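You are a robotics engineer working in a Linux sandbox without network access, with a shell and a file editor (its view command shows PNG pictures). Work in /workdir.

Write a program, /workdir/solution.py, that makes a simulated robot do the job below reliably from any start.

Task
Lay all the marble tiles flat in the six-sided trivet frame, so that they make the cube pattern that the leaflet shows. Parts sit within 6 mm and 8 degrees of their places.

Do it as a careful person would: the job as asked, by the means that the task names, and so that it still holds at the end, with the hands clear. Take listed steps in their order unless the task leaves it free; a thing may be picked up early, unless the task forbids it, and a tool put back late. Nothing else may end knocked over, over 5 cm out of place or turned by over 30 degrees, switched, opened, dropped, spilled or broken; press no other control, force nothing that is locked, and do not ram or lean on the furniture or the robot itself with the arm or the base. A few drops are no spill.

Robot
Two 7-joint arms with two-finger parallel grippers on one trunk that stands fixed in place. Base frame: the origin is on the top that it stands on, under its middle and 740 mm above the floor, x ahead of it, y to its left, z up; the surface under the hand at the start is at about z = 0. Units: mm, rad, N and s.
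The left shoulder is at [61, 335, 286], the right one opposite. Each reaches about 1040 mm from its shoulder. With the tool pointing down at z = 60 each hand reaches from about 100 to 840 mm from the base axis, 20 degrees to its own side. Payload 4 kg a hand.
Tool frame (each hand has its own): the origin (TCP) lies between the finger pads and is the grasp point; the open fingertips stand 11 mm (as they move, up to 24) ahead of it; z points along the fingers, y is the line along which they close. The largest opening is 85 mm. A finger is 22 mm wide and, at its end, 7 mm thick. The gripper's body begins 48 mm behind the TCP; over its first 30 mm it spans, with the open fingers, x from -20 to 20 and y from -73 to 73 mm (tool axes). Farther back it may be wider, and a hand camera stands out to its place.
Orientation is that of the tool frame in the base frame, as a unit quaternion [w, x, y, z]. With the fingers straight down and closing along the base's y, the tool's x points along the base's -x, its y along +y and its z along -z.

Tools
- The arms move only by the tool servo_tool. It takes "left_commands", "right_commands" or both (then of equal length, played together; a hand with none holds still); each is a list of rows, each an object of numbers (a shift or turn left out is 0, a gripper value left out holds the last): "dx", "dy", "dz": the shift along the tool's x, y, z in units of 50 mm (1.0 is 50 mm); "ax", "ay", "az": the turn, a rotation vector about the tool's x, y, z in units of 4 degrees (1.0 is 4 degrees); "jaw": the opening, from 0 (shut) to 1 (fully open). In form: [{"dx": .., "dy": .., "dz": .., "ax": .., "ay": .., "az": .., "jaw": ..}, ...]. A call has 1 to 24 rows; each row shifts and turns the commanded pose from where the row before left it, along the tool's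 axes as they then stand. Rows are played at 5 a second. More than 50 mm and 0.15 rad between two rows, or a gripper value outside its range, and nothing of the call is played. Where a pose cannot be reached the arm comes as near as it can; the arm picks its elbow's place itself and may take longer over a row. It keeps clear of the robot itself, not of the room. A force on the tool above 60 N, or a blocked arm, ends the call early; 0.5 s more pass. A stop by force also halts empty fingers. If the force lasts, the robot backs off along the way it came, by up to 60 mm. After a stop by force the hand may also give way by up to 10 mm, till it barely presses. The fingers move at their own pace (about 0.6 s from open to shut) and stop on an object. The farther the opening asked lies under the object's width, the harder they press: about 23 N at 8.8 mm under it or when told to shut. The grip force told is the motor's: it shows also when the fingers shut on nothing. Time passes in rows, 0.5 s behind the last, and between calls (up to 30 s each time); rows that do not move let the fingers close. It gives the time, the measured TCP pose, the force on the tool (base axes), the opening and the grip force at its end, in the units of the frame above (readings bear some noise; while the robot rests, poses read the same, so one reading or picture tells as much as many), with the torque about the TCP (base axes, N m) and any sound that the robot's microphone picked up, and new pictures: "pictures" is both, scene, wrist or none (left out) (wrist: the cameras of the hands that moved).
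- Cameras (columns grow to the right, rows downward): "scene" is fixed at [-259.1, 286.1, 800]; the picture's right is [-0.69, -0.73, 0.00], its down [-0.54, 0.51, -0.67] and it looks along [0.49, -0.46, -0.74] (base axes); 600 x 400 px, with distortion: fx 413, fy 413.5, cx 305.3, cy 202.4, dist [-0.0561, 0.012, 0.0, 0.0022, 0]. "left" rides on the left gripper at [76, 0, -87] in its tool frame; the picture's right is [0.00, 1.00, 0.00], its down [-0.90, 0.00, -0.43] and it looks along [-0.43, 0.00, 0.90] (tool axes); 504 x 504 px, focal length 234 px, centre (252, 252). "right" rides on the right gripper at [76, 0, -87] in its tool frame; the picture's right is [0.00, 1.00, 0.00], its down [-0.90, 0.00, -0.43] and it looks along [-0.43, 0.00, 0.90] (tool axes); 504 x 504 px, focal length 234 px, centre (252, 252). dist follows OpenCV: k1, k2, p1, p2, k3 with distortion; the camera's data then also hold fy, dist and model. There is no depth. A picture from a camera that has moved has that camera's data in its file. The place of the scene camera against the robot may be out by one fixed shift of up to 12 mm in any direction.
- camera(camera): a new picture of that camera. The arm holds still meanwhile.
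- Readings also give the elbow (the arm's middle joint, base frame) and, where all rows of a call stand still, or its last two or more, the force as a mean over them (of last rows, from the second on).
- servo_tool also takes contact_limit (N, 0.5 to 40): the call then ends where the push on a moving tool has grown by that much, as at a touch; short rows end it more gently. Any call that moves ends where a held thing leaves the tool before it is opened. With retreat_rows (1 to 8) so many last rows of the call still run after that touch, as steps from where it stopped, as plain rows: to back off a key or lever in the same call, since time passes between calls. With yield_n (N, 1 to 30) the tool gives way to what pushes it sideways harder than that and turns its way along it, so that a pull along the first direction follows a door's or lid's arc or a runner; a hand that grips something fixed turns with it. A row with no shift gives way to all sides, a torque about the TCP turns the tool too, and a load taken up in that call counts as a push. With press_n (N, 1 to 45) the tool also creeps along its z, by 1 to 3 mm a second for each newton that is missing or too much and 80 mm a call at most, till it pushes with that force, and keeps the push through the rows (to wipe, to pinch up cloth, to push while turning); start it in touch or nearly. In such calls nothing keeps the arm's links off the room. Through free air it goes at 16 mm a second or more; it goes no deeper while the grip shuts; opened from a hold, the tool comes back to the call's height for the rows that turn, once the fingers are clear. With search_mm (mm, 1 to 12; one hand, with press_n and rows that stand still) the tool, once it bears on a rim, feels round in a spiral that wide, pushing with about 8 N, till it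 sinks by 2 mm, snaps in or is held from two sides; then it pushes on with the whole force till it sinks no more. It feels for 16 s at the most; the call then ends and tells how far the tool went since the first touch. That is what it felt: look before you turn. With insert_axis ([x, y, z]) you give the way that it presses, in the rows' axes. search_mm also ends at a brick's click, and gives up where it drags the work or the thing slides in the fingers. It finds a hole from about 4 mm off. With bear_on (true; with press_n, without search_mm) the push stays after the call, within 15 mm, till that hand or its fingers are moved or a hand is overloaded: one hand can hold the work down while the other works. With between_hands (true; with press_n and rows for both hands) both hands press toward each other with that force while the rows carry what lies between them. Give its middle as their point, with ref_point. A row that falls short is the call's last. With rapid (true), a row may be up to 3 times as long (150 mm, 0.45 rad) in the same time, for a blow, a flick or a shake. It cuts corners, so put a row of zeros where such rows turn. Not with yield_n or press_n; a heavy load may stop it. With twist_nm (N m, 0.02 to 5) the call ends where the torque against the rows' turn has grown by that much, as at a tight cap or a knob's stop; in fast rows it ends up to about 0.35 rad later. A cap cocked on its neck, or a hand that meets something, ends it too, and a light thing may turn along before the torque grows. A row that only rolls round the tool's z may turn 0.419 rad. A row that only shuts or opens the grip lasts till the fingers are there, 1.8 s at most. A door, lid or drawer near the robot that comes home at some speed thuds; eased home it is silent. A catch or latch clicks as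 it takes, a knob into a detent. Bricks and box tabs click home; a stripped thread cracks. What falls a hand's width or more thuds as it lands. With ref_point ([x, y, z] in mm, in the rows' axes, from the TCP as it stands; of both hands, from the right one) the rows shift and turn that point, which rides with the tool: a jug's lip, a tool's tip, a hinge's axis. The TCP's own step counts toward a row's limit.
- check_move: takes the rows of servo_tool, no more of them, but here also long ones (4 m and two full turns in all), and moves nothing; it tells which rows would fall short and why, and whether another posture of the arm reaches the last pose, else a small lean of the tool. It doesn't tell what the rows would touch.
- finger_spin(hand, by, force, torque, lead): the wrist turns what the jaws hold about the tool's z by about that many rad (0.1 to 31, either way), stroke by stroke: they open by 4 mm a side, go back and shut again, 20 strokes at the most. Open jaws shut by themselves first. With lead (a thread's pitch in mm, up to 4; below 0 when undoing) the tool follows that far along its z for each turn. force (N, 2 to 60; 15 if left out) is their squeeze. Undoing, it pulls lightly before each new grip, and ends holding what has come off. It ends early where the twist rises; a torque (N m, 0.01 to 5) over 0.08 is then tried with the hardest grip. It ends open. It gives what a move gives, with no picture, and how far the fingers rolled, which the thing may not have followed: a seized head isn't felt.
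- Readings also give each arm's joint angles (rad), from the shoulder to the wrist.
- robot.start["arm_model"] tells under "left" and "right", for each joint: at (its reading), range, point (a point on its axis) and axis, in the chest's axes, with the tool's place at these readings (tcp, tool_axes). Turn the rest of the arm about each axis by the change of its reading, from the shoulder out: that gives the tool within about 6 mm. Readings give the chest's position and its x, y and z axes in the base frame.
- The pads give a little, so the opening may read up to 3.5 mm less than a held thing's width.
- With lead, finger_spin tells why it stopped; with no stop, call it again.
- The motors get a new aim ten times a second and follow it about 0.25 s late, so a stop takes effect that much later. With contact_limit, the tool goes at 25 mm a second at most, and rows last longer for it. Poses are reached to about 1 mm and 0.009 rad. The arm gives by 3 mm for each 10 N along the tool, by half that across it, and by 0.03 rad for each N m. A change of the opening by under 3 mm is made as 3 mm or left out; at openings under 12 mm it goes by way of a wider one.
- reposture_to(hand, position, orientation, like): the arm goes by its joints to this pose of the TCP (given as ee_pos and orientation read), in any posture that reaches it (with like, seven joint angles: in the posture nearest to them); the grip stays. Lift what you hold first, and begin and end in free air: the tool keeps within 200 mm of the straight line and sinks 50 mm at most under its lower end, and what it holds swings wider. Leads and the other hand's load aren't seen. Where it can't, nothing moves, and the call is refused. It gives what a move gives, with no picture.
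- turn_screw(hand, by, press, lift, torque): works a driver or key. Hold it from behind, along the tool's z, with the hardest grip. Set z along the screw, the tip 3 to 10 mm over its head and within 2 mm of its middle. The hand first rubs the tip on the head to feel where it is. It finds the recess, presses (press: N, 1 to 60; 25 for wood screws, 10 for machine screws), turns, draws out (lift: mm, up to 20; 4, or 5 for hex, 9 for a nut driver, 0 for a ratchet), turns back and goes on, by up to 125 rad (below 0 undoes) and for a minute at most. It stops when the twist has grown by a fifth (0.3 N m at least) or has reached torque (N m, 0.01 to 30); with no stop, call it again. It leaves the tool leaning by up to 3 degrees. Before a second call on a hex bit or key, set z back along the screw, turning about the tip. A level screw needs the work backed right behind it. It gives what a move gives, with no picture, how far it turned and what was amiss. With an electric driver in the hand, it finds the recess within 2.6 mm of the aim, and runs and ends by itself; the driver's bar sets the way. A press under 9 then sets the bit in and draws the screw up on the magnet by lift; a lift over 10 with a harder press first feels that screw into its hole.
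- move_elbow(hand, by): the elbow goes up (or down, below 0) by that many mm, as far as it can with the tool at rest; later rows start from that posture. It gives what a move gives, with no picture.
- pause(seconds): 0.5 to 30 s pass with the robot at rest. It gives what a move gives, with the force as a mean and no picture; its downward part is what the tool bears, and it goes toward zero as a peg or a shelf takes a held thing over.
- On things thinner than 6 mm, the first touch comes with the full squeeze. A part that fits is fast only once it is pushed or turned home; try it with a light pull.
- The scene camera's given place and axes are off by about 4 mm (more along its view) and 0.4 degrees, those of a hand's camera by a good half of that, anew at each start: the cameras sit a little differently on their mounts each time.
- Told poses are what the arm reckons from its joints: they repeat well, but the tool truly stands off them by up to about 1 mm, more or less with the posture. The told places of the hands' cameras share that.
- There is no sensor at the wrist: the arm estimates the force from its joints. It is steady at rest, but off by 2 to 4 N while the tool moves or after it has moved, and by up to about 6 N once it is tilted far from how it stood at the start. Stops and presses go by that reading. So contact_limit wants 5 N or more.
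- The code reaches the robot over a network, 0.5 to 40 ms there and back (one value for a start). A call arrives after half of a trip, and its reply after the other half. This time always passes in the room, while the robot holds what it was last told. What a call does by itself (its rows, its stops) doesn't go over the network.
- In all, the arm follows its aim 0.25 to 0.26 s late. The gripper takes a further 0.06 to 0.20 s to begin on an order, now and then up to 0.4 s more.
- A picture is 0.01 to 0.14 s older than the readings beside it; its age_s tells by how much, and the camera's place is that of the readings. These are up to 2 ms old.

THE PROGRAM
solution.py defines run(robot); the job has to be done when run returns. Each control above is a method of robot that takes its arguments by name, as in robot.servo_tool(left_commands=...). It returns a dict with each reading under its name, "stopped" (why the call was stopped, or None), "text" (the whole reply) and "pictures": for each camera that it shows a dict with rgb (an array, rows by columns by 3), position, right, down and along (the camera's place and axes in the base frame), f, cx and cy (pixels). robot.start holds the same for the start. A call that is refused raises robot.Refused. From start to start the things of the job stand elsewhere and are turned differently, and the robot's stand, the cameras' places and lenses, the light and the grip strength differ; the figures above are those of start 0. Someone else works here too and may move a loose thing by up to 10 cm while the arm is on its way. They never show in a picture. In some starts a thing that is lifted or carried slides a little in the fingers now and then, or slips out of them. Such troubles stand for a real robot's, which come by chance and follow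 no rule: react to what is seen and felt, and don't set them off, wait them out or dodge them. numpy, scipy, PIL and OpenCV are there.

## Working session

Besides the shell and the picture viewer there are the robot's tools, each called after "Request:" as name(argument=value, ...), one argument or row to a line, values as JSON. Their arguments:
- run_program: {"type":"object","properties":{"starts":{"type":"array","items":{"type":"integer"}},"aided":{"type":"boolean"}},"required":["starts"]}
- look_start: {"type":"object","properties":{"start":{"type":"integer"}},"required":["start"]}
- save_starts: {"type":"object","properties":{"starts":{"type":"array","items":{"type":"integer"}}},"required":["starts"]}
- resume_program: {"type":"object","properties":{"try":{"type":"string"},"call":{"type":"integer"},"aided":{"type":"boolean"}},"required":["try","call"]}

Start 0 reads:
time_s: 0.0
left_ee_pos: [538.7, 74.2, 296.4]
left_orientation: [0.001, -0.003, 1.0, -0.001]
left_wrist_force: [0.0, 0.0, 0.0]
left_moment: [0.0, 0.0, 0.0]
left_gripper_width: 85.3
left_grip_force: 0.1
left_joint angles: [0.257, 0.621, -0.468, 1.086, 0.265, 1.489, 2.468]
left_elbow: [295.9, 274.1, 630.0]
right_ee_pos: [474.9, -263.7, 316.4]
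right_orientation: [0.0, -0.001, 1.0, 0.0]
right_wrist_force: [0.0, 0.0, 0.0]
right_moment: [0.0, 0.0, 0.0]
right_gripper_width: 85.3
right_grip_force: 0.1
right_joint angles: [-0.628, 0.597, -1.356, 1.484, 0.583, 1.524, 2.426]
right_elbow: [242.2, -473.9, 637.0]
chest position: [0.0, -0.1, 285.8]
chest axes: [[1.0, 0.0004, 0.0], [-0.0004, 1.0, 0.0], [0.0, 0.0, 1.0]]
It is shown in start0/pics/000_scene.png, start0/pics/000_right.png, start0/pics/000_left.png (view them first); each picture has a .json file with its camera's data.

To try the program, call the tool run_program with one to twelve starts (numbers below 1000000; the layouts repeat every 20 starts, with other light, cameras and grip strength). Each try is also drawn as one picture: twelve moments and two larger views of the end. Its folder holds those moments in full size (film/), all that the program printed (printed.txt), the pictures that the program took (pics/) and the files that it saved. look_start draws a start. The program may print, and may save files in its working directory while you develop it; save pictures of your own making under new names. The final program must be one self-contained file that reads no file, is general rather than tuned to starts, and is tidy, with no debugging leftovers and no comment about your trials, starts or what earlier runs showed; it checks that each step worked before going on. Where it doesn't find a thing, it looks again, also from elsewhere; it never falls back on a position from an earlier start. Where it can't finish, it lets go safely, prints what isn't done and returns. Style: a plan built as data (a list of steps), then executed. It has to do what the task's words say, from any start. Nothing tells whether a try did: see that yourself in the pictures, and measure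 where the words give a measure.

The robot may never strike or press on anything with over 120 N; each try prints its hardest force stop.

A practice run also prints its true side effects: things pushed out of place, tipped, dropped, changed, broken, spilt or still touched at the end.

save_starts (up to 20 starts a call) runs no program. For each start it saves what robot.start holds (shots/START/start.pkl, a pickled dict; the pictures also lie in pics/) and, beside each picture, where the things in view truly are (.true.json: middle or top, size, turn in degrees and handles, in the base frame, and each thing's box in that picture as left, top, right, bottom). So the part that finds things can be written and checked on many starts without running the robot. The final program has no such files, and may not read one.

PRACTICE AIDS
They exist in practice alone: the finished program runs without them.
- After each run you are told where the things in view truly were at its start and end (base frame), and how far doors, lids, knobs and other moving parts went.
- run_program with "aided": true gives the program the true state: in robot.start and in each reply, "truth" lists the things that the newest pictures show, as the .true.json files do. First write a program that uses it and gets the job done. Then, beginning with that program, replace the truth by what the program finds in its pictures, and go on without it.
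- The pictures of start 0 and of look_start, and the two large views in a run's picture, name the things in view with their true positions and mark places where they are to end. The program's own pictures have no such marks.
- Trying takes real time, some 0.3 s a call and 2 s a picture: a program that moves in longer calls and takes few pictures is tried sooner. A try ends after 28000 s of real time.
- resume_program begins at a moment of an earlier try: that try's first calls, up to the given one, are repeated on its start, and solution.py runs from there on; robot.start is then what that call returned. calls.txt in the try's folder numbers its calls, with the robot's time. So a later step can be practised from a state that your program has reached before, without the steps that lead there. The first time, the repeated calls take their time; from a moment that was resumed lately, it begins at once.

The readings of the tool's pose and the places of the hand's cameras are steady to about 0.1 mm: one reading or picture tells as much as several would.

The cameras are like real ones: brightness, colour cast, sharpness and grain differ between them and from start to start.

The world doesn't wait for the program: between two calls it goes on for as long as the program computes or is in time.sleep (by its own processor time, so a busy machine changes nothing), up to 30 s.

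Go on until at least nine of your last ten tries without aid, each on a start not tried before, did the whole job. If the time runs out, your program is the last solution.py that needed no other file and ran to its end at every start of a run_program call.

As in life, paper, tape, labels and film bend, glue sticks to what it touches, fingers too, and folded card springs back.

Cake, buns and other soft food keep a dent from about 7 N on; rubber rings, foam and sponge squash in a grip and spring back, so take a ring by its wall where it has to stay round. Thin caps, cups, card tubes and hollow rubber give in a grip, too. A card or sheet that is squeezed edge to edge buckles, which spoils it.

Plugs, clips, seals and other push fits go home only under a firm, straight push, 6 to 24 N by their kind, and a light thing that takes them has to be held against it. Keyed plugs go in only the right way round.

```bash
cd /workdir; ls -laR . | head -50; cat start0/pics/*.json; nproc; free -g; python3 -c "import cv2, scipy, numpy; print(cv2.__version__, scipy.__version__, numpy.__version__)"
```

```text
.:
total 16
drwxr-xr-x  4 agent agent 4096 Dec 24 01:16 .
drwxr-xr-x 22 root  root  4096 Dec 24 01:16 ..
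drwxr-xr-x  2 agent agent 4096 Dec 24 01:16 pics
drwxr-xr-x  3 agent agent 4096 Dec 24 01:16 start0

./pics:
total 8
drwxr-xr-x 2 agent agent 4096 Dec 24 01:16 .
drwxr-xr-x 4 agent agent 4096 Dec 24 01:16 ..

./start0:
total 12
drwxr-xr-x 3 agent agent 4096 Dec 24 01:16 .
drwxr-xr-x 4 agent agent 4096 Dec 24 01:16 ..
drwxr-xr-x 2 agent agent 4096 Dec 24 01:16 pics

./start0/pics:
total 984
drwxr-xr-x 2 agent agent   4096 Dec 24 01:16 .
drwxr-xr-x 3 agent agent   4096 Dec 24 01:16 ..
-rw-r--r-- 1 agent agent    192 Jan  1  1970 000_left.json
-rw-r--r-- 1 agent agent 321529 Jan  1  1970 000_left.png
-rw-r--r-- 1 agent agent    193 Jan  1  1970 000_right.json
-rw-r--r-- 1 agent agent 295648 Jan  1  1970 000_right.png
-rw-r--r-- 1 agent agent    270 Jan  1  1970 000_scene.json
-rw-r--r-- 1 agent agent 363300 Jan  1  1970 000_scene.png
{"position": [462.7, 74.2, 385.2], "right": [-0.0044, 1.0, -0.0016], "down": [0.9023, 0.0046, 0.4312], "along": [0.4312, 0.0004, -0.9023], "f": 234.5, "cx": 252.0, "cy": 252.0, "age_s": 0.037}{"position": [399.0, -265.2, 403.2], "right": [-0.0011, 1.0, 0.0002], "down": [0.9026, 0.0008, 0.4305], "along": [0.4305, 0.0007, -0.9026], "f": 234.5, "cx": 252.0, "cy": 252.0, "age_s": 0.048}{"position": [-259.1, 286.1, 800.0], "right": [-0.6874, -0.7262, 0.0], "down": [-0.538, 0.5093, -0.6717], "along": [0.4878, -0.4618, -0.7408], "f": 413.0, "cx": 305.3, "cy": 202.4, "fy": 413.5, "dist": [-0.0561, 0.012, 0.0, 0.0022, 0], "model": "radial", "age_s": 0.039}2
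               total        used        free      shared  buff/cache   available
Mem:               3           0           3           0           0           3
Swap:              0           0           0
4.12.0 1.16.1 2.3.5
```

View /workdir/start0/pics/000_scene.png

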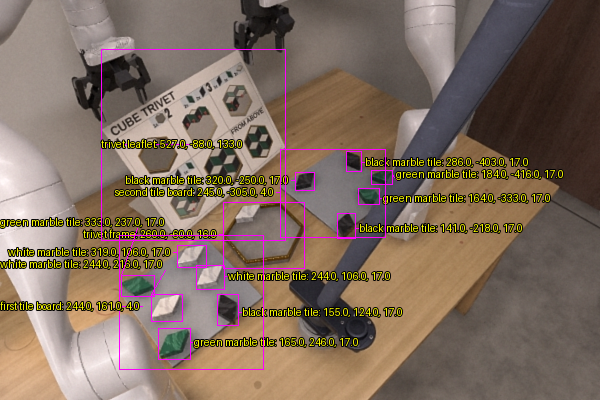

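View /workdir/start0/pics/000_right.png

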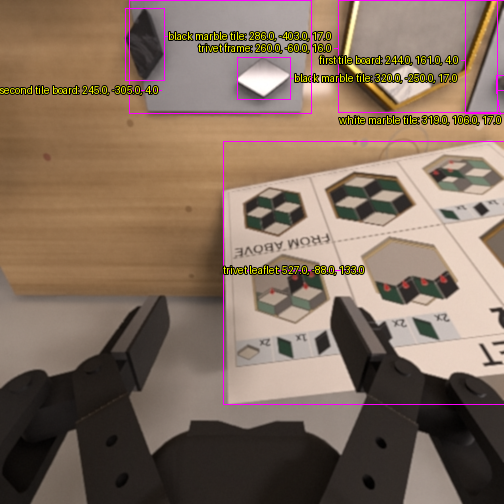

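View /workdir/start0/pics/000_left.png

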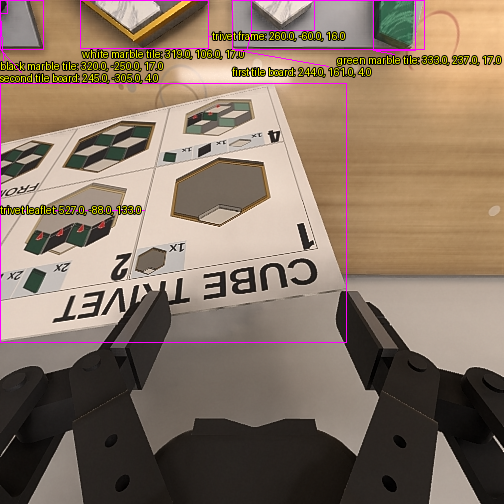

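Request:
save_starts(
  starts=[0,1,2,3,4,5,6,7,8,9,10,11,12,13,14,15,16,17,18,19],
)

```text
shots/0: start.pkl, pics/000_scene.true.json, pics/000_right.true.json, pics/000_left.true.json
shots/1: start.pkl, pics/000_scene.true.json, pics/000_right.true.json, pics/000_left.true.json
shots/2: start.pkl, pics/000_scene.true.json, pics/000_right.true.json, pics/000_left.true.json
shots/3: start.pkl, pics/000_scene.true.json, pics/000_right.true.json, pics/000_left.true.json
shots/4: start.pkl, pics/000_scene.true.json, pics/000_right.true.json, pics/000_left.true.json
shots/5: start.pkl, pics/000_scene.true.json, pics/000_right.true.json, pics/000_left.true.json
shots/6: start.pkl, pics/000_scene.true.json, pics/000_right.true.json, pics/000_left.true.json
shots/7: start.pkl, pics/000_scene.true.json, pics/000_right.true.json, pics/000_left.true.json
shots/8: start.pkl, pics/000_scene.true.json, pics/000_right.true.json, pics/000_left.true.json
shots/9: start.pkl, pics/000_scene.true.json, pics/000_right.true.json, pics/000_left.true.json
shots/10: start.pkl, pics/000_scene.true.json, pics/000_right.true.json, pics/000_left.true.json
shots/11: start.pkl, pics/000_scene.true.json, pics/000_right.true.json, pics/000_left.true.json
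shots/12: start.pkl, pics/000_scene.true.json, pics/000_right.true.json, pics/000_left.true.json
shots/13: start.pkl, pics/000_scene.true.json, pics/000_right.true.json, pics/000_left.true.json
shots/14: start.pkl, pics/000_scene.true.json, pics/000_right.true.json, pics/000_left.true.json
shots/15: start.pkl, pics/000_scene.true.json, pics/000_right.true.json, pics/000_left.true.json
shots/16: start.pkl, pics/000_scene.true.json, pics/000_right.true.json, pics/000_left.true.json
shots/17: start.pkl, pics/000_scene.true.json, pics/000_right.true.json, pics/000_left.true.json
shots/18: start.pkl, pics/000_scene.true.json, pics/000_right.true.json, pics/000_left.true.json
shots/19: start.pkl, pics/000_scene.true.json, pics/000_right.true.json, pics/000_left.true.json
```

Request:
look_start(
  start=1,
)

```text
time_s: 0.0
left_ee_pos: [468.6, 275.7, 253.5]
left_orientation: [0.0, -0.001, 1.0, 0.0]
left_wrist_force: [0.0, 0.0, 0.0]
left_moment: [0.0, 0.0, 0.0]
left_gripper_width: 85.1
left_grip_force: 0.0
left_joint angles: [-0.576, 0.503, -1.063, 1.656, 0.459, 1.257, 2.56]
left_elbow: [221.2, 444.8, 656.9]
right_ee_pos: [433.7, -152.7, 304.1]
right_orientation: [0.0, 0.0, 1.0, 0.0]
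right_wrist_force: [0.0, 0.0, 0.0]
right_moment: [0.0, 0.0, 0.0]
right_gripper_width: 85.1
right_grip_force: 0.1
right_joint angles: [-0.066, 0.34, -0.703, 1.543, 0.223, 1.342, 2.482]
right_elbow: [196.2, -346.0, 683.9]
chest position: [-0.1, 0.1, 285.9]
chest axes: [[1.0, 0.0, 0.0], [0.0, 1.0, 0.0], [0.0, 0.0, 1.0]]
pictures: runs/002_start1/pics/000_scene.png, runs/002_start1/pics/000_right.png, runs/002_start1/pics/000_left.png
```

```bash
cd /workdir; cat shots/0/pics/000_scene.true.json; echo; python3 -c "
import pickle
d=pickle.load(open('shots/0/start.pkl','rb'))
for k,v in d.items():
    if k=='pictures':
        for c,p in v.items(): print(c,{a:(b if a!='rgb' else b.shape) for a,b in p.items()})
    else: print(k,v)
"
python3 -c "
from PIL import Image
for b in range(0,20,6):
    im=Image.new('RGB',(1800,800))
    for i in range(b,min(20,b+6)):
        im.paste(Image.open(f'shots/{i}/pics/000_scene.png'),(((i-b)%3)*600,((i-b)//3)*400))
    im.save(f'pics/scenes{b}.png')
"
```

```text
{"time_s": 0.0, "things": [{"name": "trivet frame", "centre": [260.0, -60.0, 16.0], "size": [167.0, 193.0, 32.0], "yaw": -94.0, "tilt": 0, "foot_top_z": [0.0, 32.0], "box": [223, 202, 304, 268]}, {"name": "white marble tile", "centre": [244.0, 216.0, 17.0], "size": [70.0, 44.0, 18.0], "yaw": -85.0, "tilt": 0, "foot_top_z": [8.0, 26.0], "box": [151, 294, 182, 321]}, {"name": "white marble tile", "centre": [244.0, 106.0, 17.0], "size": [70.0, 44.0, 18.0], "yaw": -86.0, "tilt": 0, "foot_top_z": [8.0, 26.0], "box": [196, 265, 224, 289]}, {"name": "white marble tile", "centre": [319.0, 106.0, 17.0], "size": [70.0, 44.0, 18.0], "yaw": -90.0, "tilt": 0, "foot_top_z": [8.0, 26.0], "box": [177, 245, 206, 267]}, {"name": "green marble tile", "centre": [165.0, 246.0, 17.0], "size": [70.0, 44.0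, 18.0], "yaw": -84.0, "tilt": 0, "foot_top_z": [8.0, 26.0], "box": [158, 328, 190, 359]}, {"name": "green marble tile", "centre": [184.0, -416.0, 17.0], "size": [70.0, 44.0, 18.0], "yaw": -131.0, "tilt": 0, "foot_top_z": [8.0, 26.0], "box": [371, 170, 392, 184]}, {"name": "green marble tile", "centre": [164.0, -333.0, 17.0], "size": [70.0, 44.0, 18.0], "yaw": 10.0, "tilt": 0, "foot_top_z": [8.0, 26.0], "box": [358, 188, 379, 204]}, {"name": "green marble tile", "centre": [333.0, 237.0, 17.0], "size": [70.0, 44.0, 18.0], "yaw": 43.0, "tilt": 0, "foot_top_z": [8.0, 26.0], "box": [121, 275, 154, 296]}, {"name": "black marble tile", "centre": [286.0, -403.0, 17.0], "size": [70.0, 44.0, 18.0], "yaw": -16.0, "tilt": 0, "foot_top_z": [8.0, 26.0], "box": [346, 151, 361, 171]}, {"name": "black marble tile", "centre": [155.0, 124.0, 17.0], "size": [70.0, 44.0, 18.0], "yaw": -14.0, "tilt": 0, "foot_top_z": [8.0, 26.0], "box": [217, 294, 238, 325]}, {"name": "black marble tile", "centre": [141.0, -218.0, 17.0], "size": [70.0, 44.0, 18.0], "yaw": -56.0, "tilt": 0, "foot_top_z": [8.0, 26.0], "box": [337, 213, 355, 238]}, {"name": "black marble tile", "centre": [320.0, -250.0, 17.0], "size": [70.0, 44.0, 18.0], "yaw": -86.0, "tilt": 0, "foot_top_z": [8.0, 26.0], "box": [295, 172, 314, 190]}, {"name": "trivet leaflet", "centre": [527.0, -88.0, 133.0], "size": [420.0, 193.0, 265.0], "yaw": -79.0, "tilt": 0, "foot_top_z": [0.0, 265.0], "box": [101, 49, 285, 240]}, {"name": "second tile board", "centre": [245.0, -305.0, 4.0], "size": [225.0, 225.0, 8.0], "yaw": -90.0, "tilt": 0, "foot_top_z": [0.0, 8.0], "box": [280, 149, 385, 237]}, {"name": "first tile board", "centre": [244.0, 161.0, 4.0], "size": [225.0, 225.0, 8.0], "yaw": -90.0, "tilt": 0, "foot_top_z": [0.0, 8.0], "box": [119, 235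, 263, 369]}]}
stopped None
text time_s: 0.0
left_ee_pos: [538.7, 74.2, 296.4]
left_orientation: [0.001, -0.003, 1.0, -0.001]
left_wrist_force: [0.0, 0.0, 0.0]
left_moment: [0.0, 0.0, 0.0]
left_gripper_width: 85.3
left_grip_force: 0.1
left_joint angles: [0.257, 0.621, -0.468, 1.086, 0.265, 1.489, 2.468]
left_elbow: [295.9, 274.1, 630.0]
right_ee_pos: [474.9, -263.7, 316.4]
right_orientation: [0.0, -0.001, 1.0, 0.0]
right_wrist_force: [0.0, 0.0, 0.0]
right_moment: [0.0, 0.0, 0.0]
right_gripper_width: 85.3
right_grip_force: 0.1
right_joint angles: [-0.628, 0.597, -1.356, 1.484, 0.583, 1.524, 2.426]
right_elbow: [242.2, -473.9, 637.0]
chest position: [0.0, -0.1, 285.8]
chest axes: [[1.0, 0.0004, 0.0], [-0.0004, 1.0, 0.0], [0.0, 0.0, 1.0]]
time_s 0.0
left_ee_pos [538.7, 74.2, 296.4]
left_orientation [0.001, -0.003, 1.0, -0.001]
left_wrist_force [0.0, 0.0, 0.0]
left_moment [0.0, 0.0, 0.0]
left_gripper_width 85.3
left_grip_force 0.1
left_joint angles [0.257, 0.621, -0.468, 1.086, 0.265, 1.489, 2.468]
left_elbow [295.9, 274.1, 630.0]
right_ee_pos [474.9, -263.7, 316.4]
right_orientation [0.0, -0.001, 1.0, 0.0]
right_wrist_force [0.0, 0.0, 0.0]
right_moment [0.0, 0.0, 0.0]
right_gripper_width 85.3
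right_grip_force 0.1
right_joint angles [-0.628, 0.597, -1.356, 1.484, 0.583, 1.524, 2.426]
right_elbow [242.2, -473.9, 637.0]
chest position [0.0, -0.1, 285.8]
chest axes [[1.0, 0.0004, 0.0], [-0.0004, 1.0, 0.0], [0.0, 0.0, 1.0]]
scene {'position': array([-259.1,  286.1,  800. ]), 'right': array([-0.6874, -0.7262,  0.    ]), 'down': array([-0.538 ,  0.5093, -0.6717]), 'along': array([ 0.4878, -0.4618, -0.7408]), 'f': 413.0, 'cx': 305.3, 'cy': 202.4, 'fy': 413.5, 'dist': array([-0.0561,  0.012 ,  0.    ,  0.0022,  0.    ]), 'model': 'radial', 'age_s': 0.039, 'rgb': (400, 600, 3)}
right {'position': array([ 399. , -265.2,  403.2]), 'right': array([-1.1e-03,  1.0e+00,  2.0e-04]), 'down': array([9.026e-01, 8.000e-04, 4.305e-01]), 'along': array([ 4.305e-01,  7.000e-04, -9.026e-01]), 'f': 234.5, 'cx': 252.0, 'cy': 252.0, 'age_s': 0.048, 'rgb': (504, 504, 3)}
left {'position': array([462.7,  74.2, 385.2]), 'right': array([-0.0044,  1.    , -0.0016]), 'down': array([0.9023, 0.0046, 0.4312]), 'along': array([ 4.312e-01,  4.000e-04, -9.023e-01]), 'f': 234.5, 'cx': 252.0, 'cy': 252.0, 'age_s': 0.037, 'rgb': (504, 504, 3)}
arm_model {'left': {'at': [0.25709, 0.62151, -0.46722, 1.08525, 0.26529, 1.48807, 2.46807], 'range': [[-3.05433, 3.05433], [-2.19911, 2.19911], [-3.05433, 3.05433], [0.03491, 2.53073], [-3.05433, 3.05433], [-2.04204, 2.04204], [-3.05433, 3.05433]], 'point': [[60.0, 330.0, -128.3], [61.4, 335.2, 0.0], [181.5, 310.2, 171.1], [296.2, 274.2, 343.8], [455.6, 140.5, 328.7], [538.4, 75.0, 320.2], [538.5, 74.4, 152.8]], 'axis': [[0.0, 0.0, -1.0], [0.2543, 0.9671, 0.0], [0.5631, -0.1481, 0.813], [0.5812, 0.7704, -0.2623], [0.7824, -0.6176, -0.0803], [0.6195, 0.785, -0.001], [0.0012, -0.0023, -1.0]], 'slides': [False, False, False, False, False, False, False], 'tcp': [538.6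, 74.1, 10.7], 'tool_axes': [[-1.0, -0.0053, -0.0012], [-0.0053, 1.0, -0.0023], [0.0012, -0.0023, -1.0]]}, 'right': {'at': [-0.62762, 0.59778, -1.35612, 1.48318, 0.58364, 1.52332, 2.42671], 'range': [[-3.05433, 3.05433], [-2.19911, 2.19911], [-3.05433, 3.05433], [0.03491, 2.53073], [-3.05433, 3.05433], [-2.04204, 2.04204], [-3.05433, 3.05433]], 'point': [[60.0, -330.0, -128.3], [56.8, -334.4, 0.0], [148.9, -409.0, 173.9], [241.4, -474.4, 351.3], [395.1, -333.6, 345.0], [474.7, -264.0, 340.0], [474.8, -263.9, 172.6]], 'axis': [[0.0, 0.0, 1.0], [0.5872, 0.8095, 0.0], [-0.4556, 0.3304, -0.8266], [-0.5287, 0.6466, 0.5499], [-0.7533, -0.656, 0.0471], [-0.6567, 0.7541, -0.0008], [-0.0008, 0.0003, 1.0]], 'slides': [False, False, False, False, False, False, False], 'tcp': [474.9, -263.9, 30.5], 'tool_axes': [[-1.0, -0.0016, -0.0008], [-0.0016, 1.0, -0.0003], [0.0008, -0.0003, -1.0]]}}
```

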